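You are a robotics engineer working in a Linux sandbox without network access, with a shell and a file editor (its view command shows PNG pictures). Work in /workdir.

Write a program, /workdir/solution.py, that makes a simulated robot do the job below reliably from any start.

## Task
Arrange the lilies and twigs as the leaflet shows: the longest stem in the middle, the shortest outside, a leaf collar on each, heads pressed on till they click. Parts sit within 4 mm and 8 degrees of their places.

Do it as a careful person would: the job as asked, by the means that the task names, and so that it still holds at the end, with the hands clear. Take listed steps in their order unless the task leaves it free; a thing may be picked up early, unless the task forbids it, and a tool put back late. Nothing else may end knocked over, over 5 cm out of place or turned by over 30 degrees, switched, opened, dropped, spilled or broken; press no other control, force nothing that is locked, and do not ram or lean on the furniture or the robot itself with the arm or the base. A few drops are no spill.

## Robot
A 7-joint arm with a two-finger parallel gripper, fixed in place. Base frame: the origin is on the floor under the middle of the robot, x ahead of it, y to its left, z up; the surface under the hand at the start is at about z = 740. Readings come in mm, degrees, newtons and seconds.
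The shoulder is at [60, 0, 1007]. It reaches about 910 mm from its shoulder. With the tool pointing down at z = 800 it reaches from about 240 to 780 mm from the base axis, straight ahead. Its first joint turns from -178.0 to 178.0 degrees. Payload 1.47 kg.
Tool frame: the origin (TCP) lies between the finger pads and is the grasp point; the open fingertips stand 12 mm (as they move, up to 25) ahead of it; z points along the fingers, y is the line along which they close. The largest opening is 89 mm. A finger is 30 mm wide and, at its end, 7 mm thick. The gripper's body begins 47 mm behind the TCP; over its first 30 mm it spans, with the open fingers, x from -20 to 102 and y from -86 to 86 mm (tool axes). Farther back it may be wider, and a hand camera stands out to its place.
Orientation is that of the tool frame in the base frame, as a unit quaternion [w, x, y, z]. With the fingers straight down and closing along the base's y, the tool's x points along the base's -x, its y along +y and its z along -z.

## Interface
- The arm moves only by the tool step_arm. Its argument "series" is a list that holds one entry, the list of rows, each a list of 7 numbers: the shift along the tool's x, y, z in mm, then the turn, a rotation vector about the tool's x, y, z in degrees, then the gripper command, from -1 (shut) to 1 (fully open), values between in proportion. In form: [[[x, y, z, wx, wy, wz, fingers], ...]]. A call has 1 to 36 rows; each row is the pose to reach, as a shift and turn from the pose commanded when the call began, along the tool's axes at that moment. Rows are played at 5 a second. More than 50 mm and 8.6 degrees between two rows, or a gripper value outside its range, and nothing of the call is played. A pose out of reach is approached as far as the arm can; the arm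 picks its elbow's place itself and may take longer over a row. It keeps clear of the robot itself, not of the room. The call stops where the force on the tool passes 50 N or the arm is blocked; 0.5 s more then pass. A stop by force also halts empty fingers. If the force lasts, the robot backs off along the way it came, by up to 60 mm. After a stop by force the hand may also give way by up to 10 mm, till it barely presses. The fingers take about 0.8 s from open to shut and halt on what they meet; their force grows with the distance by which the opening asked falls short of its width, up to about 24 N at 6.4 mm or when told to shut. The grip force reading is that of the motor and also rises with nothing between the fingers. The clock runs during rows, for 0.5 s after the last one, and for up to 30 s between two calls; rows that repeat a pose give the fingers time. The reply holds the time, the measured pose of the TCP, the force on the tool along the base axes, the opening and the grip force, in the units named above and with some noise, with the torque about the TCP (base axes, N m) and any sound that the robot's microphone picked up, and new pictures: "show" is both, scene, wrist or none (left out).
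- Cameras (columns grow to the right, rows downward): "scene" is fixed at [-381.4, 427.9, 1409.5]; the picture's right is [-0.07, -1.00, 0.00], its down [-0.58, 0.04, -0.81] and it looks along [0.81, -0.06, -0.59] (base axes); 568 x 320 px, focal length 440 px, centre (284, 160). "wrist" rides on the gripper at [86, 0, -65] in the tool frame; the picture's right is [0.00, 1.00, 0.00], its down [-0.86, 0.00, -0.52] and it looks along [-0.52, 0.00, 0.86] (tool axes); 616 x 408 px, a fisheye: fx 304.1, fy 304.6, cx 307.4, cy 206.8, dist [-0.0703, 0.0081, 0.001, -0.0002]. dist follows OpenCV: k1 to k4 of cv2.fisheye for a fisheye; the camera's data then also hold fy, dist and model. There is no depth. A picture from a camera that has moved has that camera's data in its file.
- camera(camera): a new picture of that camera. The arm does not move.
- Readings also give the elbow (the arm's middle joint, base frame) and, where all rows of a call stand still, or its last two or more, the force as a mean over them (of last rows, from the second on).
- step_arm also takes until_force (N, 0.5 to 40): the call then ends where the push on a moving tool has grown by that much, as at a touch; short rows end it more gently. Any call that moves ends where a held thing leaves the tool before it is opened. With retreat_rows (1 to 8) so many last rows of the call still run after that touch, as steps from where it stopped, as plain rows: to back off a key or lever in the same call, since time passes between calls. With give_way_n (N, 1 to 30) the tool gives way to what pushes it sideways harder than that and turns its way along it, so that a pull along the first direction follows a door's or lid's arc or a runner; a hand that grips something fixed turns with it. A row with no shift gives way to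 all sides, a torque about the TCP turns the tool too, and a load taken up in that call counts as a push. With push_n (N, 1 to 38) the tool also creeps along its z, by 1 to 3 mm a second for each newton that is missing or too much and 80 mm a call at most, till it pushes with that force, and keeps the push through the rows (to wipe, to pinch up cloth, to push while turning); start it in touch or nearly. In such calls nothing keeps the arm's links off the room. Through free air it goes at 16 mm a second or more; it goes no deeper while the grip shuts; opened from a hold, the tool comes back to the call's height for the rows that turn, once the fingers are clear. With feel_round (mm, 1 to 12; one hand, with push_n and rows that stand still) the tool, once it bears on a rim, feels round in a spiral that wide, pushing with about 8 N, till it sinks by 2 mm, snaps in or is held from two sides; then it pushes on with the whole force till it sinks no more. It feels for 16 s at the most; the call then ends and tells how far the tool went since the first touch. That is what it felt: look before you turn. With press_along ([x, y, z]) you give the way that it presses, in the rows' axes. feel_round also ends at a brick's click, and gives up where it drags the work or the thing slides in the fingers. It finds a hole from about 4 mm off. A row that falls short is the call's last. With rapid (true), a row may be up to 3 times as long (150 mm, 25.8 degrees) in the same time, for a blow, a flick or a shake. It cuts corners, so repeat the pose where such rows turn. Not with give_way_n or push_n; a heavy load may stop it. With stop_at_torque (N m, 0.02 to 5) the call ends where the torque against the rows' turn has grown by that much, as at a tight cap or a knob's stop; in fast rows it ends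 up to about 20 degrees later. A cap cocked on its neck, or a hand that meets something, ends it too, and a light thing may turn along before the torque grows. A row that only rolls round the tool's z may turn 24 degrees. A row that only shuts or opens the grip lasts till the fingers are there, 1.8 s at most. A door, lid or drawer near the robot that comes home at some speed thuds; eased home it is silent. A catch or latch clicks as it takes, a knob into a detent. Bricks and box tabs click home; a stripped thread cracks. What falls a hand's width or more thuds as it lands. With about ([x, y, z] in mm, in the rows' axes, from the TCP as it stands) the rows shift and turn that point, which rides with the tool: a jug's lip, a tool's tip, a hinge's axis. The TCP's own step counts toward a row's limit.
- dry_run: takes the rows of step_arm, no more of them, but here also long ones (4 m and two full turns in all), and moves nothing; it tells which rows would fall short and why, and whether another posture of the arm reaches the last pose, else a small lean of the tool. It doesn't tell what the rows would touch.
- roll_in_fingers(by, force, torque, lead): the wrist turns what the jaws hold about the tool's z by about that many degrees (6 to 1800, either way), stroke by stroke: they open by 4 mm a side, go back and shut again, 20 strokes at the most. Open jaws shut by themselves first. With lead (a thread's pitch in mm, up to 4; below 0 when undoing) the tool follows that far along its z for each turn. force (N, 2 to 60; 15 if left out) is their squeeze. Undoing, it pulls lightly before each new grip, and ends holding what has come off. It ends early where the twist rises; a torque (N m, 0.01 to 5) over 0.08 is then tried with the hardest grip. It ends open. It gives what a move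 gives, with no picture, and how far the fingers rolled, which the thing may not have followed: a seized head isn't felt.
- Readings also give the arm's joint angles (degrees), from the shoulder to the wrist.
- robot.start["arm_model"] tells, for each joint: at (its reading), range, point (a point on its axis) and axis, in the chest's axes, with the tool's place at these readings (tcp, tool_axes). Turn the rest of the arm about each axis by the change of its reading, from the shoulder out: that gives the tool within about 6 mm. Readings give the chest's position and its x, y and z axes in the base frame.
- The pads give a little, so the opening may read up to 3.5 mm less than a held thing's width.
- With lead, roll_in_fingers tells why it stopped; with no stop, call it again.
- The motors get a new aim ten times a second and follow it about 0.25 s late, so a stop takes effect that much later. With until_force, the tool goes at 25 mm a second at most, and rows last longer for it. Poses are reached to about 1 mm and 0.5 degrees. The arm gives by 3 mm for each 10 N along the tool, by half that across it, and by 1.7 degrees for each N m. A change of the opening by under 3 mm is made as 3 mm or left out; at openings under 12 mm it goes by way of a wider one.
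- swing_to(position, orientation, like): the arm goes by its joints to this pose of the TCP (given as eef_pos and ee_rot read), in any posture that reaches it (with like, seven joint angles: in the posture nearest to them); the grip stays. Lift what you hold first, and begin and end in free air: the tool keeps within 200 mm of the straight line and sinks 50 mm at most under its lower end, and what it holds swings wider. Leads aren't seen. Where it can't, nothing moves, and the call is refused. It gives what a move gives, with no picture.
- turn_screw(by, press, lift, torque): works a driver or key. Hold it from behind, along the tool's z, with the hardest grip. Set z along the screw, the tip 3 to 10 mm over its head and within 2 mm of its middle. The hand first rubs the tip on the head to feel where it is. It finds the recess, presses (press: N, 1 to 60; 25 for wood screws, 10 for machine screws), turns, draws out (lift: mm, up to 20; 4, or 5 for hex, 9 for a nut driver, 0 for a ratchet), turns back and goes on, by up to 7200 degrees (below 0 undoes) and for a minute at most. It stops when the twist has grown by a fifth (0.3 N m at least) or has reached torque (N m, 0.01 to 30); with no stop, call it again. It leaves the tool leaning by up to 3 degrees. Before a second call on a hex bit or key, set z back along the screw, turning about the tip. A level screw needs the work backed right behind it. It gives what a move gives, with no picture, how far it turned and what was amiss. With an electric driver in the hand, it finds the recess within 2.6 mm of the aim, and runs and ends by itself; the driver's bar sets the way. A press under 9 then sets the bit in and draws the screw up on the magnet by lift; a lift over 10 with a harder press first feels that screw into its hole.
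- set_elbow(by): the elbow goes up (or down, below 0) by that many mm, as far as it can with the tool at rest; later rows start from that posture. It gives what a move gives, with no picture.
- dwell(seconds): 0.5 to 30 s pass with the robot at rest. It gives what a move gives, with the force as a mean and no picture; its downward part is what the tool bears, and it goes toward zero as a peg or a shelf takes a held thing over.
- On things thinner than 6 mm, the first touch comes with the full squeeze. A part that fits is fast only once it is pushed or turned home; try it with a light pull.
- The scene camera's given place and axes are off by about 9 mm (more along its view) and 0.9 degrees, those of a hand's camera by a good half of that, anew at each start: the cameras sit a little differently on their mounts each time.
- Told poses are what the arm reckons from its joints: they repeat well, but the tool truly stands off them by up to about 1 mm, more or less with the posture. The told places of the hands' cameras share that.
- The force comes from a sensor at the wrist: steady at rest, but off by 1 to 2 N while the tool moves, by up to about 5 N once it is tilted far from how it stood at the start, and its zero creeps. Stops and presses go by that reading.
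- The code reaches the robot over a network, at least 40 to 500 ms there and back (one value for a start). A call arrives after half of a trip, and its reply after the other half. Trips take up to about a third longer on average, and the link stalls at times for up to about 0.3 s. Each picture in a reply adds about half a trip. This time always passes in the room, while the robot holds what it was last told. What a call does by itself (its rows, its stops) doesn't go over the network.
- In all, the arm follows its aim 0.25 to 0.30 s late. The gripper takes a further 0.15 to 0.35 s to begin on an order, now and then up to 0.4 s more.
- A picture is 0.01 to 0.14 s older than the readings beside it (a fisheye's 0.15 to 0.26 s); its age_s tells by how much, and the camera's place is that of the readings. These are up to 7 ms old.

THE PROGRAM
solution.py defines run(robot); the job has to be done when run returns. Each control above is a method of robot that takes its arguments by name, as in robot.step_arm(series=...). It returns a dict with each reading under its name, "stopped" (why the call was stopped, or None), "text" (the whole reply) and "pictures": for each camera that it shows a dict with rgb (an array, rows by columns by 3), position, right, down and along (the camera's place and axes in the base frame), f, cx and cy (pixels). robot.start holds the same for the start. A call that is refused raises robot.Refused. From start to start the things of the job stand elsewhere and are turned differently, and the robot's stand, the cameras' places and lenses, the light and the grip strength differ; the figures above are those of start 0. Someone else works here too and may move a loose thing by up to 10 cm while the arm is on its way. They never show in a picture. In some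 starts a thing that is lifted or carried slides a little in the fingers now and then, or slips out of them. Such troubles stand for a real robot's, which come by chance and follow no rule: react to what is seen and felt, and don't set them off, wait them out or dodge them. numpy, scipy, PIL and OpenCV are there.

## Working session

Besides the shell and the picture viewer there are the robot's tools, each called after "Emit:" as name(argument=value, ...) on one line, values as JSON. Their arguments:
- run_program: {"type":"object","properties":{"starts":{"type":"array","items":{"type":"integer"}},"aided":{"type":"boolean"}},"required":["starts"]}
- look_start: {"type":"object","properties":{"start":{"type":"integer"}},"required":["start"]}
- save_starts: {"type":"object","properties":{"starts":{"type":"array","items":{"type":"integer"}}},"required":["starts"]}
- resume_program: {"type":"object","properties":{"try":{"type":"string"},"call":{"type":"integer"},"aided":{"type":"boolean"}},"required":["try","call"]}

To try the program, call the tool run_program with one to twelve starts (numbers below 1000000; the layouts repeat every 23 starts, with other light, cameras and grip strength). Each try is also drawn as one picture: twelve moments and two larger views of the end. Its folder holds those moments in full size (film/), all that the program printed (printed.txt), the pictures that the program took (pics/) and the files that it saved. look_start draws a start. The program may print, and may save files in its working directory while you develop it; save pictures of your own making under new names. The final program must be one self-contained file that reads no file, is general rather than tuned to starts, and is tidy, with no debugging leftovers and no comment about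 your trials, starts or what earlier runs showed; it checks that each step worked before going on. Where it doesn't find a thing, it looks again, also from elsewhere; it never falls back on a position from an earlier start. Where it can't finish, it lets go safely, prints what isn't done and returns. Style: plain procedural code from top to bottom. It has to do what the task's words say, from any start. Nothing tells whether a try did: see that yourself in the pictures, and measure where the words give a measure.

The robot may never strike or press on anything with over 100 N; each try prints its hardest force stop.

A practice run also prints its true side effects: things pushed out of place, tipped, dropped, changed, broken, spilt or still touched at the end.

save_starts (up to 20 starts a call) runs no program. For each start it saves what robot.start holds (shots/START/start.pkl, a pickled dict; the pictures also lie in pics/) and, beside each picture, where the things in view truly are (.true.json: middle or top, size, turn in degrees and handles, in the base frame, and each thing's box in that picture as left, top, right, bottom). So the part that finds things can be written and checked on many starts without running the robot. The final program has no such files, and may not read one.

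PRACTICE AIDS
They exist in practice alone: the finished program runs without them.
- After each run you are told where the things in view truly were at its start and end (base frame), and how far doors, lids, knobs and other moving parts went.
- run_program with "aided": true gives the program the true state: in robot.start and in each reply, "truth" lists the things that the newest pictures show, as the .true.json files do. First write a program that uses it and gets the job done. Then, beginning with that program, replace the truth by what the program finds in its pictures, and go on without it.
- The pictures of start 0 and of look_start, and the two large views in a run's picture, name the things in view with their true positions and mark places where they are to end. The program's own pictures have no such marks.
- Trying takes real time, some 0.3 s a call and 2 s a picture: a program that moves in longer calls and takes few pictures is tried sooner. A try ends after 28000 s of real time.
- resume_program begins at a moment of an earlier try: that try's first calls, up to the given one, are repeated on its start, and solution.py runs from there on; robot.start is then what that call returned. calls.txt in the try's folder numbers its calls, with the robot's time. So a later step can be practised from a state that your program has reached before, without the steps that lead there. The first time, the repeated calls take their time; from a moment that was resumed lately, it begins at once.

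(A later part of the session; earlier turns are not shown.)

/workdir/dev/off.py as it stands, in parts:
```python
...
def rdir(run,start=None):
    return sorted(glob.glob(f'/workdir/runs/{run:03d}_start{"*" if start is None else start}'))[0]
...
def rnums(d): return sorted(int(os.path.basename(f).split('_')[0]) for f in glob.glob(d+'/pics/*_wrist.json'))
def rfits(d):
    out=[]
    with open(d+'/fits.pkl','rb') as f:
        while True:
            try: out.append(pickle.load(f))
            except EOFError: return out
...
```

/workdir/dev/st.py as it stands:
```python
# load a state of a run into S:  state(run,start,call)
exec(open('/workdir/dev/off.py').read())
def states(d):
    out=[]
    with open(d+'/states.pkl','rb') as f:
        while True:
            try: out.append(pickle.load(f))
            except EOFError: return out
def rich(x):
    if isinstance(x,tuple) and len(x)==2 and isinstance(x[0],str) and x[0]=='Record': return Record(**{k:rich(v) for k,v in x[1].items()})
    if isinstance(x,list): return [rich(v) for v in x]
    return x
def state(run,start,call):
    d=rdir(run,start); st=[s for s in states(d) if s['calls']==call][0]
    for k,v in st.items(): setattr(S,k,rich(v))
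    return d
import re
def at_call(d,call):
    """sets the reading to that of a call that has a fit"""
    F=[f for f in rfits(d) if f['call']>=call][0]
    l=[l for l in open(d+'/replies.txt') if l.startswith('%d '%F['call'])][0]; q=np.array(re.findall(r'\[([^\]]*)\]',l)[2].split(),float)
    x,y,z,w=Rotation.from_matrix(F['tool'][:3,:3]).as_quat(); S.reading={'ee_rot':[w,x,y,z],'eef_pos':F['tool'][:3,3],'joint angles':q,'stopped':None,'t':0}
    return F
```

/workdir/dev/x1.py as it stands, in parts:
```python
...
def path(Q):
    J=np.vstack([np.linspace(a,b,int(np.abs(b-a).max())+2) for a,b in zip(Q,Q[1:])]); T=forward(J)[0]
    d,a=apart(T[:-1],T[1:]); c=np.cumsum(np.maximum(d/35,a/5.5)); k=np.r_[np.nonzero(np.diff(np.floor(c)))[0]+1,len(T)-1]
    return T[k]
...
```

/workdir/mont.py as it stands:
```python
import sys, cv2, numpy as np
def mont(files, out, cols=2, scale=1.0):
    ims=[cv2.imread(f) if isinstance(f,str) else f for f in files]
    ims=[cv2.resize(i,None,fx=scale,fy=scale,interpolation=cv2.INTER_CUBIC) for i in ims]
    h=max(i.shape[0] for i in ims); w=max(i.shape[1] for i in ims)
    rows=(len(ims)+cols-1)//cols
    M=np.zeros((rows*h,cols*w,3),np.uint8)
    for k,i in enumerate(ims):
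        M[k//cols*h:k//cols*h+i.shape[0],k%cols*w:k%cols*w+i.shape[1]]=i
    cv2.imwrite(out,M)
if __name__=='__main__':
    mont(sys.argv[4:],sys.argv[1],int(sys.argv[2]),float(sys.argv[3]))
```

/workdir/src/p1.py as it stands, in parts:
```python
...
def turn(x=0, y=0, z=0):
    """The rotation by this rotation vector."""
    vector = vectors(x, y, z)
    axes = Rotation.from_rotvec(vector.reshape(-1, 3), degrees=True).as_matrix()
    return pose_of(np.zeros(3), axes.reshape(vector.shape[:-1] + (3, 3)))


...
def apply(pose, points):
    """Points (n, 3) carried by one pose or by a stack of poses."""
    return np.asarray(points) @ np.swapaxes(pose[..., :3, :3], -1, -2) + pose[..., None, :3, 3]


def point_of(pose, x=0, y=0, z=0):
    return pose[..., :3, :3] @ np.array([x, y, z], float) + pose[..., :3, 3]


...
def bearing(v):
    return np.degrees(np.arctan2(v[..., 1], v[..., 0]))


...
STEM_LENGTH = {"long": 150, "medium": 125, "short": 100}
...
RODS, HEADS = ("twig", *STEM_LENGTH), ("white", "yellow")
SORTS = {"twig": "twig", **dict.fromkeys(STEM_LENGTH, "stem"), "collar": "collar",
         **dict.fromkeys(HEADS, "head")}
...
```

```bash
cd /workdir && cat dev/off.py | head -60; awk '$1>=99 && $1<=158' runs/027_start40/replies.txt | cut -c1-260; cat dev/hook.py
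```

```text
import sys,time,importlib; sys.path[:0]=['/workdir/dev','/workdir']
import glob,pickle
from cam import survey,load
from mont import mont
for f in sorted(glob.glob('/workdir/src/p?.py')): exec(compile(open(f).read(),f,'exec'))
np.set_printoptions(precision=2, suppress=True, linewidth=170)
import os; DEBUG=os.environ.get("D")
def log(*a):
    if DEBUG: print(*a)
def log_grasps(*a): pass
S.load=None; S.floor=740
def rpose(r):
    w,x,y,z=r['ee_rot']; return pose_of(r['eef_pos'],Rotation.from_quat([x,y,z,w]).as_matrix())
def setup(shots,cal=True):
    shots=[r for r in shots if 'wrist' in r['pictures']]
    pics=[r['pictures']['wrist'] for r in shots]
    S.camera=inv(rpose(shots[0]))@told_eye(pics[0]); S.cast=colour_cast(pics)
    S.mount=calibrate(pics) if cal is True else shift(*cal[:3])@turn(*cal[3:])
    return [hand_view(p,r['finger_gap']) for p,r in zip(pics,shots)]
def vec6(T): return np.r_[T[:3,3],rotation_vector(T)]
def draw(view,items,centre=None,size=60,out=300):
    c=centre if centre is not None else point_of(items[0][1],z=SHAPES[items[0][0]].middle)
    E=inv(eye_of(view)); l=apply(E,[c]); u,v=[float(a[0]) for a in to_pixels(view.lens,l)]; h=size*304/norm(l); k=out/(2*h)
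    M=np.array([[k,0,-(u-h)*k],[0,k,-(v-h)*k]])
    im=cv2.warpAffine(np.ascontiguousarray(view.lens['rgb'][...,::-1]),M,(out,out),flags=cv2.INTER_CUBIC)
    im=np.clip(im*1.25,0,255).astype(np.uint8)
    for kind,pose in items:
        a,b,col,_=outline(shape_at(kind,pose) if pose[2,3]>700 else SHAPES[kind],inv(E@pose)[:3,3]); p=apply(E@pose,(a+b)[:len(a)//2]/2)
        for x,y in zip(*to_pixels(view.lens,p)): cv2.circle(im,(int(round((x-u+h)*k*16)),int(round((y-v+h)*k*16))),16,(0,0,255),-1,cv2.LINE_AA,4)
    return im
def maps_im(view):
    m=view.maps/255.; col=np.array([[120,60,20],[0,200,0],[0,55,130],[255,255,255],[0,230,255],[0,0,0],[30,70,110],[255,0,255],[0,0,0],[0,0,0]])
    im=np.clip(np.einsum('kij,kc->ijc',m,col),0,255).astype(np.uint8); im[np.isnan(view.known)]=(0,0,90); return im
import json
def rdir(run,start=None):
    return sorted(glob.glob(f'/workdir/runs/{run:03d}_start{"*" if start is None else start}'))[0]
def rpic(d,n):
    n=rnums(d)[n]
    p=json.load(open(f'{d}/pics/{n:03d}_wrist.json')); p['rgb']=cv2.imread(f'{d}/pics/{n:03d}_wrist.png')[...,::-1].copy(); return p
def rnums(d): return sorted(int(os.path.basename(f).split('_')[0]) for f in glob.glob(d+'/pics/*_wrist.json'))
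def rfits(d):
    out=[]
    with open(d+'/fits.pkl','rb') as f:
        while True:
            try: out.append(pickle.load(f))
            except EOFError: return out
def rviews(d,F,tool=False):
    S.cast,S.mount,S.camera=F['cast'],F['mount'],F['camera']
    V=[hand_view(rpic(d,n),g) for n,g in F['views']]
    return [Record(**{**vars(v),'told':S.camera}) for v in V] if tool else V
99 285.0 [251.3, 473.7, 1014.1] [-0.3, -0.5, 0.7] 30.1 0.1 [ 37. -14.  31. 135.   9.  27. -12.] None []
100 289.9 [148.8, 750.5, 987.5] [0.1, -0.4, 0.5] 30.1 0.1 [ 72.  39.  22.  73. -43.  44.  54.] None []
101 290.8 [146.9, 749.8, 990.9] [-0.2, -0.3, 0.5] 30.1 0.1 [ 72.  38.  22.  74. -42.  44.  53.] None []
102 292.4 [173.9, 732.6, 988.7] [-0.2, -0.4, 0.7] 30.1 0.0 [ 67.  35.  23.  80. -41.  40.  51.] None []
103 294.4 [120.1, 766.7, 991.0] [-0.2, -0.3, 0.5] 30.1 0.1 [ 76.  42.  21.  67. -43.  47.  54.] None []
104 296.5 [136.9, 759.2, 990.6] [-0.1, -0.3, 0.7] 30.1 0.0 [ 82.  46.  16.  58. -43.  59.  66.] None []
105 298.1 [136.8, 759.2, 990.4] [-0.2, -0.4, 0.6] 30.1 0.1 [ 82.  46.  16.  58. -43.  59.  66.] None []
106 299.4 [148.4, 770.8, 967.5] [-0.4, -0.5, 0.5] 30.1 0.1 [ 81.  49.  15.  56. -44.  56.  66.] None []
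107 301.6 [145.7, 770.2, 959.7] [-0.1, -0.6, 0.8] 30.1 0.0 [ 86.  46.   8.  65. -54.  50.  81.] None []
108 304.9 [165.7, 786.0, 933.7] [-0.6, -0.6, 0.8] 30.1 0.0 [ 85.  52.   8.  59. -54.  49.  79.] None []
109 307.1 [165.2, 785.8, 933.9] [-0.9, -0.9, 1.3] 6.7 27.6 [ 85.  52.   8.  59. -54.  49.  79.] None []
110 310.0 [166.3, 785.3, 988.2] [-0.1, -0.7, 0.5] 6.7 28.2 [ 85.  50.   9.  55. -51.  54.  74.] None []
111 314.3 [212.2, 552.8, 1034.4] [-1.0, -0.2, 0.2] 6.7 27.8 [ 96.  33.  -3.  73. -46.  99. 123.] None []
112 315.9 [199.4, 524.1, 1029.2] [-0.6, -0.2, 0.3] 6.7 27.3 [ 97.  26.  -2.  82. -46.  97. 128.] None []
113 317.9 [226.3, 581.5, 1037.1] [-0.5, -0.5, -0.1] 6.7 27.6 [ 95.  40.  -4.  61. -46. 100. 120.] None []
114 320.0 [215.0, 552.4, 1028.7] [-0.5, -0.6, -0.2] 6.7 28.3 [ 96.  30.  -3.  79. -50.  95. 123.] None []
115 321.5 [213.8, 535.7, 996.7] [-0.9, -0.1, 0.3] 6.7 28.4 [ 96.  28.  -2.  87. -50.  91. 127.] None []
116 323.3 [227.5, 571.8, 1001.4] [-0.8, 0.0, 0.0] 6.7 27.6 [ 95.  35.  -3.  75. -50.  93. 123.] None []
117 325.9 [223.2, 556.1, 991.2] [-0.9, -0.1, -0.2] 6.7 28.1 [ 95.  40.  -4.  69. -45. 100. 128.] None []
118 330.7 [229.5, 557.4, 958.7] [-0.3, -0.8, 0.8] 6.7 27.8 [ 94.  41.  -4.  72. -45.  96. 130.] stopped in row 19: the force on the tool changed by as much as was asked; the commanded pose now lies on the row's line, as far along as the tool got []
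119 332.6 [229.1, 557.5, 958.6] [-0.9, -0.5, 0.0] 30.1 0.1 [ 94.  41.  -4.  72. -45.  96. 130.] None []
120 336.1 [182.0, 579.9, 996.4] [-0.7, -0.5, 0.1] 30.1 0.0 [ 98.  47.  -4.  55. -44. 107. 126.] None []
121 337.7 [165.7, 552.6, 993.2] [-0.9, -0.2, 0.2] 30.1 0.0 [100.  40.  -3.  67. -43. 104. 131.] None []
122 339.7 [198.3, 607.6, 999.6] [-0.9, -0.3, 0.0] 30.1 0.1 [ 97.  61.  -6.  32. -44. 112. 118.] None []
123 344.0 [182.7, 527.5, 1038.0] [-0.5, -0.5, 0.4] 30.1 0.1 [ 88.   1.   4. 116. -52.  58.  97.] None []
124 345.1 [182.7, 528.9, 998.3] [-0.6, -0.6, 0.7] 30.1 0.0 [ 87.   3.   4. 118. -54.  55. 101.] None []
125 346.7 [198.9, 485.4, 999.0] [-0.4, -0.2, 0.4] 30.1 0.1 [ 85.  -5.   3. 128. -55.  52. 100.] None []
126 348.8 [167.6, 571.7, 999.4] [-0.5, -0.1, 0.8] 30.1 0.1 [ 87.  11.   6. 108. -54.  58. 102.] None []
127 351.3 [167.4, 571.3, 1039.3] [-0.5, -0.6, 0.5] 30.1 0.1 [ 86.   9.   7. 105. -51.  62.  97.] None []
128 356.6 [279.1, 474.3, 1057.8] [-0.1, -0.1, 0.9] 30.1 0.0 [ 63.  -9. -10. 124.  50.  49. -86.] None []
129 358.2 [322.6, 490.7, 1056.6] [-0.1, -0.1, 0.9] 30.1 0.2 [ 61.  -1. -12. 115.  50.  53. -89.] None []
130 360.4 [236.4, 457.7, 1056.7] [0.1, -0.1, 0.9] 30.1 0.0 [ 69. -16. -10. 132.  48.  45. -82.] None []
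131 363.3 [248.5, 427.6, 1089.2] [-0.1, 0.0, 1.1] 30.1 0.1 [ 66. -21. -12. 131.  43.  51. -79.] None []
132 367.1 [250.6, 558.1, 1034.1] [-0.2, -0.2, 0.6] 30.1 0.1 [ 66.   7.   6. 104.  -4.  49.   8.] None []
133 368.3 [250.2, 557.2, 993.8] [-0.3, 0.1, 0.7] 30.1 0.1 [ 65.   8.   7. 109.  -5.  43.   9.] None []
134 370.1 [312.0, 530.9, 994.5] [-0.1, -0.1, 0.8] 30.1 0.0 [ 60.   8.   5. 109.   0.  43.  -1.] None []
135 372.4 [190.3, 585.1, 993.1] [-0.3, -0.2, 0.7] 30.1 0.1 [ 69.  11.  10. 106.  -9.  44.  19.] None []
136 382.5 [143.9, 633.1, 872.8] [-0.1, 0.1, 0.3] 30.1 0.2 [ 73.  42.  16.  73. -15.  70. -39.] None []
137 384.1 [169.1, 652.8, 872.5] [-0.3, 0.2, 0.0] 30.1 0.1 [ 72.  48.  16.  63. -16.  74. -41.] None []
138 386.1 [119.3, 612.1, 871.5] [-0.4, -0.1, 0.2] 30.1 0.0 [ 73.  37.  18.  82. -15.  66. -36.] None []
139 394.6 [146.5, 633.0, 871.5] [-0.2, 0.1, 0.1] 30.1 0.1 [ 72.  42.  17.  74. -15.  69. -38.] None []
140 396.3 [146.2, 632.7, 871.6] [-0.6, 0.1, 0.2] 22.1 0.1 [ 72.  42.  17.  74. -15.  69. -37.] None []
141 397.7 [146.4, 631.1, 844.6] [-0.2, 0.3, 0.0] 22.1 0.2 [ 71.  43.  17.  77. -15.  65. -37.] None []
142 399.9 [148.4, 631.3, 837.4] [-0.3, -0.1, 0.3] 22.1 0.0 [ 71.  43.  17.  78. -15.  63. -37.] None []
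143 403.1 [148.6, 629.5, 803.6] [-0.5, -0.1, 2.7] 22.1 0.1 [ 71.  46.  16.  79. -16.  60. -37.] None []
144 405.4 [148.2, 629.0, 803.1] [-0.8, -0.8, 2.8] 7.7 27.5 [ 71.  45.  16.  80. -16.  59. -37.] None []
145 408.3 [148.1, 629.1, 857.4] [-0.5, 0.2, 0.1] 7.7 28.1 [ 70.  41.  18.  77. -15.  66. -38.] None []
146 411.1 [147.7, 629.2, 947.1] [-0.3, 0.2, 0.4] 7.7 27.8 [ 71.  38.  19.  68. -14.  78. -39.] None []
147 414.4 [218.9, 687.9, 937.8] [-0.7, -0.3, 0.2] 7.2 27.8 [ 94.  44.  -8.  69. -41.  64.  33.] None []
148 417.7 [157.9, 783.7, 973.0] [-0.3, -0.6, 0.9] 7.2 27.5 [108.  52. -21.  70. -82.  49. 119.] None []
149 419.1 [169.3, 768.1, 973.4] [-0.4, -0.3, 1.0] 7.2 28.2 [108.  48. -23.  75. -84.  48. 123.] None []
150 420.9 [146.6, 800.5, 975.2] [-0.3, -0.4, 0.9] 7.2 28.3 [106.  56. -20.  62. -79.  51. 116.] None []
151 422.6 [159.5, 784.4, 975.2] [-0.4, -0.3, 1.0] 7.2 27.7 [107.  52. -20.  69. -81.  50. 118.] None []
152 423.9 [158.1, 784.5, 938.0] [-0.3, -0.2, 0.7] 7.2 27.4 [107.  55. -20.  68. -82.  50. 122.] None []
153 427.6 [159.3, 785.1, 915.6] [-0.4, -0.3, 2.0] 7.7 27.7 [107.  58. -21.  68. -82.  50. 124.] stopped in row 15: the force on the tool changed by as much as was asked; the commanded pose now lies on the row's line, as far along as the tool got []
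154 429.8 [159.3, 785.1, 915.7] [-0.7, -0.4, 1.1] 22.1 0.1 [107.  58. -21.  68. -82.  50. 124.] None []
155 432.5 [124.1, 760.2, 924.0] [-0.7, -0.1, 1.3] 22.1 0.0 [108.  52. -14.  75. -87.  56. 126.] stopped in row 11: the arm was blocked (arm near the robot's body); the commanded pose is now the measured one []
156 434.6 [124.0, 760.3, 964.5] [-0.6, -0.4, 0.8] 22.1 0.0 [108.  48. -14.  76. -86.  56. 122.] None []
157 439.6 [189.8, 743.9, 1021.5] [-0.1, -0.1, 0.5] 22.1 0.1 [ 48.  43.  44.  73. -15.  41. -21.] None []
158 441.2 [219.7, 751.0, 1019.7] [-0.1, 0.1, 1.1] 22.1 0.1 [ 48.  46.  44.  66. -15.  44. -24.] None []


# dev hook
import pickle as _pk, time as _tm
np.set_printoptions(precision=1, suppress=True, linewidth=200)
S.calls = -1; S.pics = -1; S.t0 = _tm.time()
def vec6(T): return np.r_[T[:3,3],rotation_vector(T)]
def log(*a):
    with open('log.txt','a') as f: print(*a,file=f)
def log_reply(r):
    S.calls += 1; S.pics += 'wrist' in (r.get('pictures') or {})
    h=[l for l in r['text'].splitlines() if l.startswith('heard')]
    with open('replies.txt','a') as f: print(S.calls,r['t'],r['eef_pos'],r['force'],r['finger_gap'],r.get('grasp_force'),np.round(r['joint angles']),r.get('stopped'),h,file=f)
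    if r.get('stopped') and 'force on the tool changed' not in r['stopped'] or h: log('  call',S.calls,r.get('stopped'),h)
    if r.get('truth'): S.truth=r['truth']
def log_view(v):
    v.number=S.pics; v.gap=S.gap
def _true(kind,pose):
    T=getattr(S,'truth',None)
    if not T or kind not in NAMES: return ''
    c={'twig':106.5,'collar':15.3,'white':31.5,'yellow':31.5}.get(kind) or STEM_LENGTH[kind]/2
    p=point_of(pose,z=c); T=[t for t in T if kind in t['name']]
    if not T: return ''
    t=min(T,key=lambda t:norm(p-t['centre']))
    return 'ERR %s tilt %.0f/%s yaw %.0f/%s'%(p-t['centre'],np.degrees(np.arccos(min(1,pose[2,2]))),t['tilt'],bearing(pose[:3,0]),t['yaw'])
def log_fit(tag,kind,before,after,score,views):
    world=tool_pose()@after if tag=='load' else after
    d=inv(before)@after
    if tag=='load': d=inv(S.load.grasp.pivot)@d@S.load.grasp.pivot
    log('  fit',tag,kind,'#%d p%d'%(S.calls,S.pics),'d',vec6(d),'score',' '.join('%.2f'%x for x in np.ravel(score)),_true(kind,world))
    with open('fits.pkl','ab') as f: _pk.dump(dict(tag=tag,kind=kind,call=S.calls,before=before,after=after,score=score,views=[(v.number,v.gap) for v in views],tool=tool_pose(),
        cast=S.cast,mount=S.mount,camera=S.camera,pivot=S.load.grasp.pivot if S.load else None,in_hand=S.load.in_hand if S.load else None,truth=getattr(S,'truth',None),
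        parts=[(p.kind,place_of(p),p.step) for p in S.parts],fixtures=dict(S.fixtures)),f)
def log_world():
    log('world call',S.calls,'t',S.reading['t'],'mount',np.round(vec6(S.mount),2).tolist(),'table',S.table,{k:missing(k) for k in NAMES if missing(k)},'stand',vec6(S.fixtures['stand']))
    _pk.dump((S.fixtures,[vars(p) for p in S.parts],S.outline,S.cast,S.mount,S.camera),open('world.pkl','wb'))
def log_grasps(*a): pass

def _plain(x):
    if isinstance(x,Record): return ('Record',{k:_plain(v) for k,v in vars(x).items()})
    if isinstance(x,list): return [_plain(v) for v in x]
    return x
def _rich(x):
    if isinstance(x,tuple) and len(x)==2 and isinstance(x[0],str) and x[0]=='Record': return Record(**{k:_rich(v) for k,v in x[1].items()})
    if isinstance(x,list): return [_rich(v) for v in x]
    return x
def log_step(step):
    log('=== step', step, STEPS[step:step+1], 'call', S.calls, 't %.0f real %.0f'%(S.reading['t'],_tm.time()-S.t0))
    st={k:_plain(v) for k,v in vars(S).items() if k not in ('robot','reading','truth','t0')}
    st['reading']={k:v for k,v in S.reading.items() if k in ('ee_rot','eef_pos','joint angles','finger_gap','t','stopped','force')}
    with open('states.pkl','ab') as f: _pk.dump(st,f)
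DEFAULTS={'offsets':dict(FIRST_OFFSETS)}
```

```bash
cd /workdir && cat mont.py; grep -n "" runs/027_start40/calls.txt | sed -n 108,125p | cut -c1-250
```

```text
import sys, cv2, numpy as np
def mont(files, out, cols=2, scale=1.0):
    ims=[cv2.imread(f) if isinstance(f,str) else f for f in files]
    ims=[cv2.resize(i,None,fx=scale,fy=scale,interpolation=cv2.INTER_CUBIC) for i in ims]
    h=max(i.shape[0] for i in ims); w=max(i.shape[1] for i in ims)
    rows=(len(ims)+cols-1)//cols
    M=np.zeros((rows*h,cols*w,3),np.uint8)
    for k,i in enumerate(ims):
        M[k//cols*h:k//cols*h+i.shape[0],k%cols*w:k%cols*w+i.shape[1]]=i
    cv2.imwrite(out,M)
if __name__=='__main__':
    mont(sys.argv[4:],sys.argv[1],int(sys.argv[2]),float(sys.argv[3]))
108:108 304.9 s step_arm
109:109 307.1 s step_arm
110:110 310.0 s step_arm
111:111 314.3 s step_arm
112:112 315.9 s step_arm
113:113 317.9 s step_arm
114:114 320.0 s step_arm
115:115 321.5 s step_arm
116:116 323.3 s step_arm
117:117 325.9 s step_arm
118:118 330.7 s step_arm
119:119 332.6 s step_arm
120:120 336.1 s step_arm
121:121 337.7 s step_arm
122:122 339.7 s step_arm
123:123 344.0 s step_arm
124:124 345.1 s step_arm
125:125 346.7 s step_arm
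```

```bash
cd /workdir && python dev/sf.py 27 40 113:load:110:2 116:load:110:2 122:placed8:130:2 2>&1 | tail; cat dev/sf.py; python - <<'E'
exec(open('/workdir/dev/st.py').read())
d=rdir(27,40)
n=rnums(d)
mont([f'{d}/pics/{n[k]:03d}_wrist.png' for k in (45,46,47,48,49,50)],'v/a.png',2)
E
```

```text
# sf.py run start call:tag ... -> v/sf.png
exec(open('/workdir/dev/off.py').read())
d=rdir(int(sys.argv[1]),sys.argv[2]); FS=rfits(d); ims=[]
for a in sys.argv[3:]:
    c,tag,*rest=a.split(':'); F=[f for f in FS if f['call']==int(c) and f['tag'].startswith(tag)][0]
    V=rviews(d,F,tag=='load'); size=float(rest[0]) if rest else 60
    kind=F['kind']
    for v in V[-int(rest[1]) if len(rest)>1 else -3:]:
        if kind=='socket': ims.append(draw(v,[('stand',F['fixtures']['stand'])],point_of(F['after'],z=27),size,400))
        else: ims.append(draw(v,[(kind,F['after'])],None,size,400))
while len(ims)%3 and len(ims)>3: ims.append(ims[0]*0)
cv2.imwrite('/workdir/v/sf.png',np.vstack([np.hstack(ims[i:i+3]) for i in range(0,len(ims),3)]))
```

View /workdir/v/a.png

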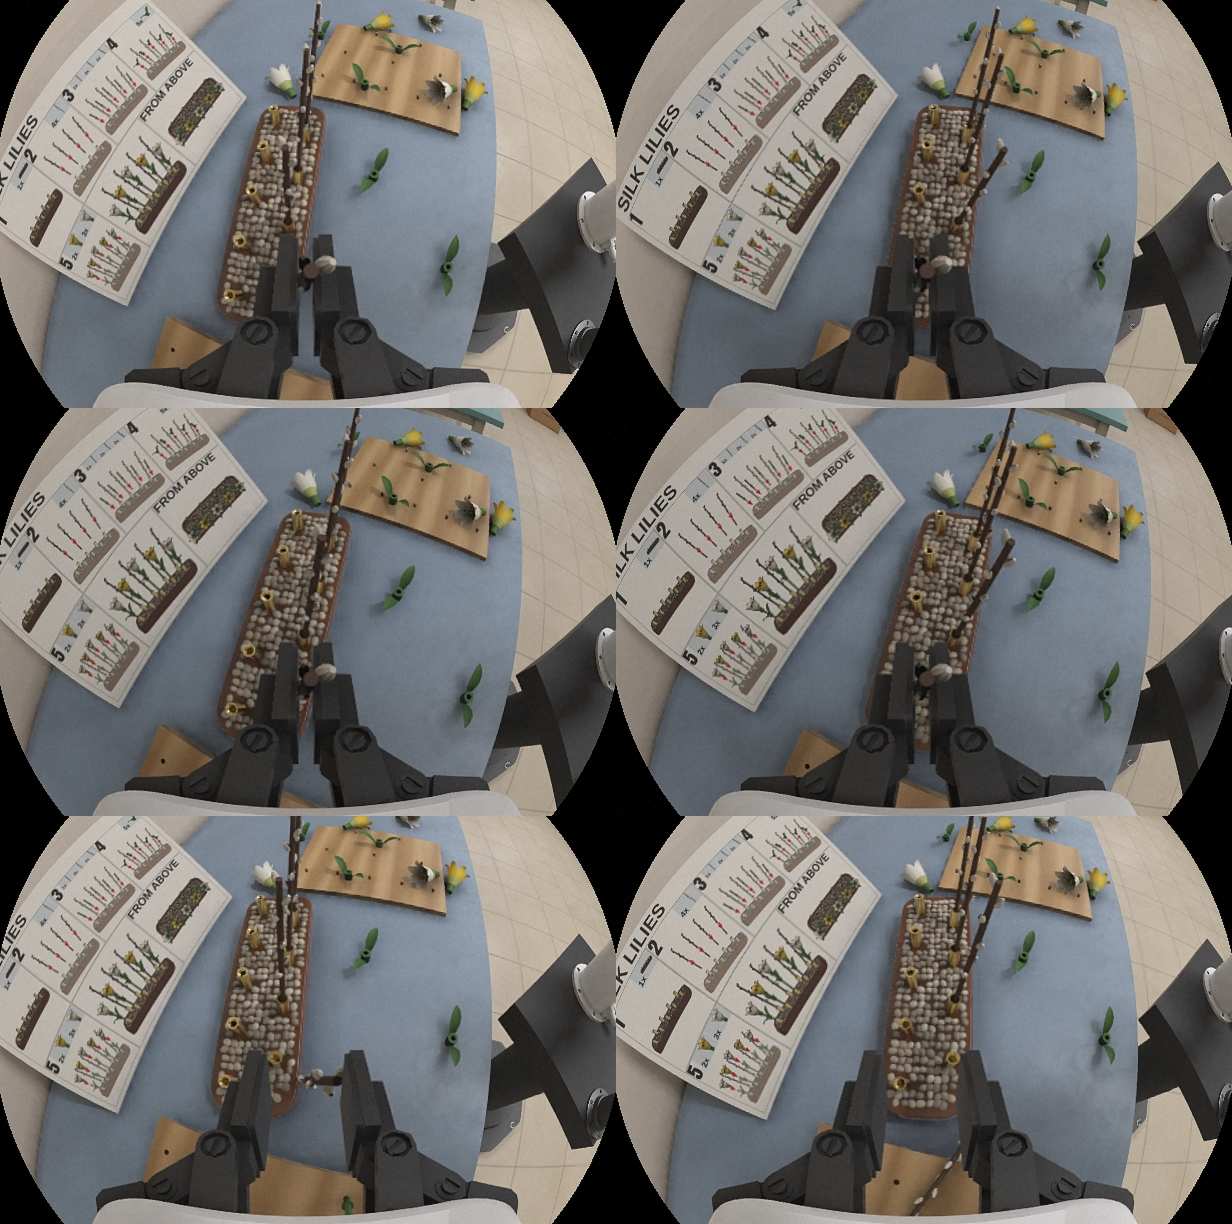

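```bash
cd /workdir && cat > dev/lt.py <<'E'
exec(open('/workdir/dev/off.py').read())
import collections
R=collections.defaultdict(list)
for d in sorted(glob.glob('/workdir/runs/0*_start*')):
    if int(os.path.basename(d)[:3])<int(sys.argv[1]) or not os.path.exists(d+'/fits.pkl'): continue
    FS=[f for f in rfits(d) if f['tag']=='load' and f['kind'] in RODS and f.get('truth')]
    for F in FS:
        kind=F['kind']; c=106.5 if kind=='twig' else STEM_LENGTH[kind]/2
        T=[t for t in F['truth'] if kind in t['name']]
        if not T: continue
        def err(P):
            w=F['tool']@P; p=point_of(w,z=c); t=min(T,key=lambda t:norm(p-t['centre']))
            return (inv(w@turn(z=bearing(inv(P)[:3,3]*0+(inv(P)@F['camera'])[:3,3])))[:3,:3]@(p-t['centre']))
        e,b=err(F['after']),err(F['before'])
        if norm(e)>30: continue
        cam=apply(inv(F['after'])@F['camera'],[[0,0,0]])[0]
        tilt=np.degrees(np.arctan2(F['after'][0,2],-F['after'][2,2]))
        R[(SORTS[kind],int(round(tilt/6)*6))].append((*e,*b,max(F['score']),os.path.basename(d),F['call']))
for k in sorted(R):
    a=np.array([r[:7] for r in R[k]],float)
    print(k,len(a),'after mean',a[:,:3].mean(0),'sd',a[:,:3].std(0),'max',abs(a[:,:3]).max(0),'| before max',abs(a[:,3:6]).max(0),'score %.2f min %.2f'%(a[:,6].mean(),a[:,6].min()))
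    for r in R[k]:
        if max(abs(r[0]),abs(r[1]))>2.2: print('      ',np.array(r[:7],float),r[7:])
E
python dev/lt.py 18
```

```text
('stem', -78) 2 after mean [ 0.94 -0.76  1.54] sd [0.35 0.15 0.06] max [1.29 0.91 1.61] | before max [1.3  0.75 2.13] score 0.71 min 0.71
('stem', -30) 6 after mean [ 0.62 -0.85  0.82] sd [0.64 0.09 0.27] max [1.58 0.97 1.28] | before max [1.29 0.72 0.92] score 0.71 min 0.62
('stem', -18) 46 after mean [-0.35 -0.45  0.58] sd [0.62 0.48 0.53] max [1.51 1.37 1.82] | before max [1.43 1.15 1.37] score 0.75 min 0.68
('stem', -12) 1 after mean [ 0.14 -0.69  0.39] sd [0. 0. 0.] max [0.14 0.69 0.39] | before max [0.73 0.   0.26] score 0.78 min 0.78
('stem', -6) 1 after mean [ 2.29 -0.6   0.01] sd [0. 0. 0.] max [2.29 0.6  0.01] | before max [2.02 0.48 0.47] score 0.78 min 0.78
       [ 2.29 -0.6   0.01  2.02 -0.48 -0.47  0.78] ('018_start0', 156)
('stem', 0) 180 after mean [-0.76 -0.48  0.53] sd [0.69 0.45 0.59] max [2.33 1.5  2.61] | before max [2.31 1.43 2.38] score 0.77 min 0.69
       [-2.33 -0.67  0.16 -2.31 -0.48 -0.02  0.8 ] ('019_start0', 139)
       [-2.27 -0.4  -0.16 -1.51  0.1  -0.55  0.7 ] ('026_start44', 246)
('stem', 6) 3 after mean [  8.62  -0.94 -23.32] sd [0.11 0.06 0.27] max [ 8.7   1.01 23.68] | before max [ 8.16  0.86 23.6 ] score 0.82 min 0.80
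       [  8.7   -1.01 -23.02  -0.47  -0.35  -1.6    0.8 ] ('018_start0', 200)
       [  8.7   -0.95 -23.27   8.16  -0.52 -23.09   0.83] ('018_start0', 206)
       [  8.47  -0.87 -23.68   8.13  -0.86 -23.6    0.81] ('018_start0', 208)
('stem', 12) 2 after mean [-0.29 -0.18 -0.33] sd [0.16 0.03 0.36] max [0.45 0.21 0.69] | before max [0.5  0.27 0.74] score 0.77 min 0.77
('stem', 18) 4 after mean [-0.21 -0.48 -0.67] sd [0.43 0.34 1.  ] max [0.94 0.98 1.78] | before max [0.85 0.97 1.52] score 0.78 min 0.75
('twig', -24) 10 after mean [-0.66 -0.72 -0.22] sd [0.8  0.34 0.26] max [1.55 1.54 0.63] | before max [1.83 1.65 0.73] score 0.76 min 0.73
('twig', -12) 4 after mean [-0.9  -0.42  0.7 ] sd [0.72 0.36 0.15] max [1.64 0.86 0.88] | before max [1.61 2.54 0.85] score 0.67 min 0.64
('twig', 0) 163 after mean [-0.45 -0.44 -0.11] sd [0.77 0.53 0.66] max [2.33 1.82 2.54] | before max [2.07 2.49 3.28] score 0.70 min 0.47
       [-2.33 -0.65 -0.06 -0.76  1.74 -0.32  0.73] ('026_start44', 78)
('twig', 12) 10 after mean [-0.19 -0.78  0.16] sd [0.58 0.28 0.65] max [0.95 1.14 1.54] | before max [1.17 1.7  0.95] score 0.59 min 0.39
('twig', 24) 27 after mean [ 0.03 -0.29 -0.05] sd [0.5  0.42 0.47] max [0.95 1.26 1.32] | before max [2.13 1.95 1.09] score 0.61 min 0.38
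('twig', 36) 3 after mean [-1.07  0.43  1.3 ] sd [2.91 0.72 2.71] max [5.07 1.3  5.12] | before max [4.95 2.   4.96] score 0.49 min 0.40
       [-5.07  0.45  5.12 -4.95  0.74  4.96  0.51] ('019_start0', 119)
('twig', 42) 1 after mean [-5.18  0.54  4.04] sd [0. 0. 0.] max [5.18 0.54 4.04] | before max [1.24 0.19 0.89] score 0.58 min 0.58
       [-5.18  0.54  4.04  1.24 -0.19 -0.89  0.58] ('019_start0', 118)
('twig', 48) 2 after mean [-6.4   1.68  4.91] sd [0.94 0.48 0.17] max [7.33 2.15 5.08] | before max [6.2  0.98 4.59] score 0.61 min 0.50
       [-5.46  1.2   5.08  0.   -0.94  0.63  0.5 ] ('027_start40', 113)
       [-7.33  2.15  4.73 -6.2   0.98  4.59  0.71] ('027_start40', 116)
('twig', 78) 1 after mean [ -0.11   0.42 -16.26] sd [0. 0. 0.] max [ 0.11  0.42 16.26] | before max [ 0.65  0.82 15.67] score 0.66 min 0.66
```

```bash
cd /workdir && cat src/p2.py; python dev/sf.py 27 39 557:part:60:3 560:part:60:3
```

```text
# ---------------------------------------------------------------- pictures

def chroma(rgb):
    """Log ratios of red and of blue to green, and the brightness."""
    light = cv2.GaussianBlur(rgb.astype(np.float32), (0, 0), 0.6) + 5
    red, green, blue = np.moveaxis(np.log(light), -1, 0)
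    return red - green, blue - green, light.mean(-1)


def colour_cast(pictures):
    """How the camera tints white, judged by the blue table top, the bluest large thing in view."""
    u, v, light = np.hstack([np.array(chroma(picture["rgb"]))[:, :250:3, 60:-60:3].reshape(3, -1)
                             for picture in pictures])
    u, v = u[light > 50], v[light > 50]
    top = v - u > np.percentile(v - u, 75)
    return np.median(u[top]) + 0.12, np.median(v[top]) - 0.13


def matte(rgb, core):
    """A map of pure pixels, widened by the share that the mixed pixels round them have of it."""
    weight = cv2.GaussianBlur(core ** 2, (0, 0), 1.3)[..., None] + 1e-4
    pure = cv2.GaussianBlur(rgb * core[..., None] ** 2, (0, 0), 1.3) / weight
    near = cv2.dilate(core, cv2.getStructuringElement(cv2.MORPH_ELLIPSE, (5, 5)))
    off = norm(rgb - pure, axis=-1) * (near > 0.05)
    return np.maximum(core, ramp(near, 0.2, 0.7) * ramp(off / (cv2.dilate(off, np.ones((5, 5))) + 1), 0.8, 0.1))


def colour_maps(rgb, cast):
    """For each colour class, how much each pixel belongs to it, from 0 to 255."""
    u, v, light = chroma(rgb)
    u, v, rgb = u - cast[0], v - cast[1], rgb.astype(np.float32)
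    warm = u - v
    around = cv2.morphologyEx(light, cv2.MORPH_CLOSE, np.ones((27, 27)))
    maps = np.empty((10,) + u.shape, np.float32)
    maps[TABLE] = ramp(-warm, 0.05, 0.15) * ramp(u, -0.3, -0.23)
    maps[THING] = 1 - maps[TABLE]
    near_green = cv2.dilate(ramp(np.minimum(-u, -v), 0.03, 0.14), np.ones((5, 5)))
    maps[GREEN] = ramp(-1.5 * u - v, 0.12, 0.5) * near_green
    maps[PLANT] = matte(rgb, ramp(np.minimum(0.07 - u, -0.16 - v), 0, 0.12))
    maps[WHITE] = (ramp(warm, -0.19, -0.08) * ramp(warm, 0.32, 0.17) * ramp(v, -0.3, -0.18)
                   * ramp(light / np.median(light), 0.35, 0.55))
    maps[YELLOW] = matte(rgb, ramp(-v, 0.45, 0.65) * ramp(u, -0.15, 0))
    maps[BRASS] = ramp(-v, 0.22, 0.45) * ramp(u, -0.08, 0.04)
    maps[WOOD] = ramp(warm, 0.04, 0.22) * ramp(v, -0.65, -0.5) * ramp(u, -0.05, 0.03)
    maps[BARK] = ramp(light / around, 0.85, 0.55) * ramp(u, -0.08, 0.04)
    maps[LIGHT] = ramp(light / np.median(light), 0.3, 1.6)
    return np.round(255 * maps).astype(np.uint8)


def to_pixels(lens, points):
    """Pixel columns and rows of points given in the camera's frame."""
    x, y, z = np.moveaxis(np.asarray(points, np.float32), -1, 0)
    r = np.hypot(x, y) + 1e-6
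    angle = np.minimum(np.arctan2(r, z), 1.5)
    k, a2 = [float(c) for c in lens["dist"]], angle * angle
    scale = angle * (1 + a2 * (k[0] + a2 * (k[1] + a2 * (k[2] + a2 * k[3])))) / r
    return (float(lens["f"]) * x * scale + float(lens["cx"]),
            float(lens["fy"]) * y * scale + float(lens["cy"]))


def to_rays(lens, pixels):
    """Directions of the fisheye's pixels in the camera's frame."""
    flat = (pixels - [lens["cx"], lens["cy"]]) / [lens["f"], lens["fy"]]
    bent = angle = norm(flat, axis=1)
    for _ in range(10):
        angle = bent / np.polyval([*lens["dist"][::-1], 1], angle * angle)
    return np.column_stack([unit(flat) * np.sin(angle)[:, None], np.cos(angle)])


def told_eye(picture):
    axes = np.column_stack([picture["right"], picture["down"], picture["along"]])
    return pose_of(picture["position"], Rotation.from_matrix(axes).as_matrix())


def eye_of(view):
    return view.told @ S.mount


def blank_out(view, hulls):
    """The view with the convex hulls of these point sets (base frame) marked as unknown."""
    mask = np.zeros(view.known.shape, np.uint8)
    for points in hulls:
        pixels = np.stack(to_pixels(view.lens, apply(inv(eye_of(view)), points)), -1)
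        cv2.fillConvexPoly(mask, cv2.convexHull(np.round(pixels).astype(np.int32)), 1)
    hidden = cv2.dilate(mask, np.ones((5, 5))) > 0
    return Record(**{**vars(view), "known": np.where(hidden, np.float32(np.nan), view.known)})


def hand_view(picture, gap):
    """A picture of the hand's camera as colour maps.

    known is 1 where they tell of the room, and NaN at the picture's rim and on the hand itself."""
    maps = colour_maps(picture["rgb"], S.cast)
    known = np.ones(maps.shape[1:], np.float32)
    row, column = np.indices(known.shape)
    known[np.hypot(column - picture["cx"], row - picture["cy"]) > 0.48 * known.shape[1]] = np.nan
    known[[0, -1]] = known[:, [0, -1]] = np.nan
    view = Record(lens=picture, told=told_eye(picture), maps=maps, known=known)
    view.tool = view.told @ inv(S.camera)
    low, high = hand_boxes(gap)
    return blank_out(view, [apply(view.tool, box_points(a, b))
                            for a, b in zip(low[:-CAMERA_BOXES], high[:-CAMERA_BOXES])])


def pixel_values(image, column, row):
    return np.vstack([cv2.remap(image, column[k:k + 30000], row[k:k + 30000], cv2.INTER_LINEAR,
                                borderMode=cv2.BORDER_REPLICATE) for k in range(0, len(row), 30000)])


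def sample(view, points, colours):
    """How much the view shows these colours at points (m, n, 3) of the camera's frame."""
    height, width = view.known.shape
    column, row = to_pixels(view.lens, points)
    values = pixel_values(view.maps.reshape(-1, width), column, row + height * np.float32(colours))
    return values * pixel_values(view.known, column, row) / 255


def seen_colour(views, points, colours, unseen=0.0):
    """The mean over the views, nearer ones counting more, at points (m, n, 3) of the base frame."""
    total = weight = 0
    for view in views:
        local = apply(inv(eye_of(view)).astype(np.float32), points.astype(np.float32))
        value = sample(view, local, colours)
        near = np.where(np.isnan(value), 0, (400 / norm(local, axis=-1)) ** 3)
        total, weight = total + near * np.nan_to_num(value), weight + near
    return (total + 0.02 * unseen) / (weight + 0.02)


def calibrate(pictures):
    """How the hand's camera truly sits, from features that several of its pictures share."""
    sift, matcher = cv2.SIFT_create(contrastThreshold=0.02), cv2.BFMatcher()
    features = []
    for picture in pictures:
        keys, codes = sift.detectAndCompute(cv2.cvtColor(picture["rgb"], cv2.COLOR_RGB2GRAY), None)
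        features.append((np.array([key.pt for key in keys]) - 0.25, codes))
    told, matches = np.array([told_eye(picture) for picture in pictures]), []
    for i, j in zip(*np.triu_indices(len(pictures), 1)):
        for best, second in matcher.knnMatch(features[i][1], features[j][1], k=2):
            a, b = features[i][0][best.queryIdx], features[j][0][best.trainIdx]
            if best.distance < 0.7 * second.distance and norm(a - b) > 5:
                matches.append((i, j, *a, *b))
    matches = np.array(matches)
    first, second = matches[:, :2].astype(int).T
    rays = to_rays(pictures[0], matches[:, 2:4]), to_rays(pictures[0], matches[:, 4:])

    def misses(error):
        eyes = told @ shift(*error[:3]) @ turn(*error[3:])
        a, b = [np.einsum("nij,nj->ni", eyes[k, :3, :3], r) for k, r in zip((first, second), rays)]
        base = eyes[second, :3, 3] - eyes[first, :3, 3]
        na, nb = np.cross(base, a), np.cross(base, b)
        miss = pictures[0]["f"] * (na * b).sum(1) / np.sqrt((na ** 2 + nb ** 2).sum(1) + 1e-6)
        return np.r_[miss, error / [50, 50, 50, 5, 5, 5]]

    error = np.zeros(6)
    for scale in (3, 1, 0.3):
        error = least_squares(misses, error, loss="cauchy", f_scale=scale).x
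    return shift(*error[:3]) @ turn(*error[3:])


# ---------------------------------------------------------------- fitting shapes to pictures

def tube_outline(tube, eye):
    """Points on the outline of a body of revolution seen from the eye, and their normals."""
    frame, h0, r0, h1, r1, colour, ends = tube
    x, y, z = apply(inv(frame), [eye])[0]
    reach, slope = np.hypot(x, y) + 1e-6, (r1 - r0) / (h1 - h0)
    share = np.linspace(0.06, 0.94, max(2, int(np.sqrt(h1 - h0) * 1.3)))
    h, r = np.tile(h0 + share * (h1 - h0), 2), np.tile(r0 + share * (r1 - r0), 2)
    graze = np.degrees(np.arccos(np.clip((r + slope * (z - h)) / reach, -1, 1)))
    angle, lift = graze * np.repeat([1, -1], len(share)), np.full(len(h), -slope)
    for end in ends:
        he, re, sign = (h1, r1, 1) if end else (h0, r0, -1)
        half = np.linspace(-70, 70, 7) + (180 if (z - he) * sign > 0 else 0)
        h, r = np.r_[h, np.full(7, he)], np.r_[r, np.full(7, re)]
        angle, lift = np.r_[angle, half], np.r_[lift, sign * np.abs(cos(half))]
    angle = angle + np.degrees(np.arctan2(y, x))
    return (apply(frame, vectors(r * cos(angle), r * sin(angle), h)),
            vectors(cos(angle), sin(angle), lift) @ frame[:3, :3].T, colour)


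def own_colours(shape, eye, points):
    """The colour that the shape itself shows at these points, seen from the eye; TABLE beside it."""
    sight = shape.middle * UP - eye
    across = np.linalg.svd(sight[None])[2][1:].T

    def pixels(p):
        flat = (p - eye) @ across * (sight @ sight / ((p - eye) @ sight))[:, None]
        return np.clip(np.round(3 * flat + 160), 0, 319).astype(np.int32)

    canvas = np.full((320, 320), TABLE, np.uint8)
    corners = np.split(pixels(np.vstack([patch for patch, _ in shape.patches])),
                       np.cumsum([len(patch) for patch, _ in shape.patches]))
    for k in np.argsort(-norm([patch.mean(0) - eye for patch, _ in shape.patches], axis=1)):
        cv2.fillConvexPoly(canvas, cv2.convexHull(corners[k]), shape.patches[k][1])
    return canvas.T[tuple(pixels(points).T)]


def outline(shape, eye, band=None):
    """Pairs of points just inside and just outside the shape's outline, seen from the eye.

    Gives the inner and outer points, their colours, and which of them lie on the round body."""
    pieces = [tube_outline(tube, eye) for tube in shape.tubes]
    on_body = sum(len(piece[0]) for piece in pieces) if hasattr(shape, "balls") else 0
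    pieces += shape.rims
    if hasattr(shape, "sides"):
        edge, out, colour = shape.sides
        far = ((eye - edge) * out).sum(1, keepdims=True) < 0
        pieces.append((edge + far * shape.size[2] * UP, out, colour))
    if hasattr(shape, "buds"):
        buds = shape.buds[(unit(eye - shape.buds) * unit(shape.buds * [1, 1, 0])).sum(1) > -0.1]
        for out in (UP, -UP, unit(np.cross(buds, UP)), unit(np.cross(UP, buds))):
            pieces.append((buds + out * [2.6, 2.6, 4.8], out + 0 * buds, WHITE))
    points, out = [np.vstack([piece[k] for piece in pieces]) for k in (0, 1)]
    colours = np.concatenate([np.full(len(piece[0]), piece[2]) for piece in pieces])
    sight = unit(points - eye)
    out = unit(out - sight * (out * sight).sum(1, keepdims=True))
    fine = np.minimum(norm(points - eye, axis=1, keepdims=True) / 250, shape.band)
    bands = [band] if band else [fine, shape.band]
    offsets, points = np.vstack([out * b for b in bands]), np.vstack([points] * len(bands))
    pairs = (points - offsets, points + offsets, np.tile(colours, len(bands)),
             np.tile(np.arange(len(colours)) < on_body, len(bands)))
    if not hasattr(shape, "patches"):
        return pairs
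    inside, outside = own_colours(shape, eye, np.vstack(pairs[:2])).reshape(2, -1)
    return [values[(inside == pairs[2]) & (outside == TABLE)] for values in pairs]


def contrast(shape, view, poses, unspun, about, band=None):
    """For each pose, how well the outline parts the colours, pair by pair; NaN where unseen."""
    to_eye = inv(eye_of(view))
    inner, outer, colours, on_body = outline(shape, inv(to_eye @ about)[:3, 3], band)
    result = np.empty((len(poses), len(colours)), np.float32)
    for chosen, frames in ((on_body, unspun), (~on_body, poses)):
        if chosen.any():
            frames = (to_eye @ frames).astype(np.float32)
            a, b = [sample(view, apply(frames, p[chosen].astype(np.float32)), colours[chosen])
                    for p in (inner, outer)]
            result[:, chosen] = a - 0.85 * b
    return result


def match(shape, pose, views):
    """How well the shape shows at this pose, from 0 to 1, and the share of it that is in view."""
    values = np.concatenate([[np.nan]] + [contrast(shape, view, pose[None], pose[None], pose)[0]
                                          for view in views])
    seen = ~np.isnan(values)
    return values[seen].sum() / (seen.sum() + 1), seen.mean()


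def fit(shape, pose, views, spread, rounds=16, band=None, pivot=None, trust=0.0005):
    """The pose nearby at which the shape fits the views best, by an evolving cloud of trials.

    spread gives the uncertainty along and about the pivot's x, y and z; zero holds that fixed."""
    if not views:
        return pose
    random, spread = np.random.default_rng(0), np.array(spread, float)
    pivot = shift(z=shape.middle) if pivot is None else pivot
    mean, cover = np.zeros(6), np.eye(6)
    rank = np.log(20.5) - np.log(np.arange(1, 21))
    rank /= rank.sum()

    def poses_at(steps):
        x, y, z, a, b, c = (steps * spread).T
        unspun = pose @ pivot @ shift(x, y, z) @ turn(a, b) @ inv(pivot)
        return unspun @ turn(z=c), unspun

    for _ in range(rounds):
        steps = mean + random.standard_normal((120, 6)) @ np.linalg.cholesky(cover).T
        steps[0] = mean
        poses, unspun = poses_at(steps)
        unspun = unspun @ turn(z=mean[5] * spread[5])
        values = np.hstack([contrast(shape, view, poses, unspun, poses[0], band) for view in views])
        usual = np.nansum(values) / (np.isfinite(values).sum() + 1)
        score = np.nansum(values - usual, 1) / (np.isfinite(values[0]).sum() + 10)
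        score -= trust * (steps ** 2).sum(1)
        best = steps[np.argsort(-score)[:20]] - mean
        cover = 0.3 * cover + 0.7 * (best.T * rank) @ best + 1e-6 * np.eye(6)
        mean = mean + rank @ best
    return poses_at(mean)[0]


def best_views(views, point, count):
    """The views that show the point, the nearest first."""
    shown = [(norm(eye_of(view)[:3, 3] - point), k) for k, view in enumerate(views)
             if not np.isnan(sample(view, apply(inv(eye_of(view)), [[point]]), [TABLE])[0, 0])]
    return [views[k] for _, k in sorted(shown)[:count]]
```

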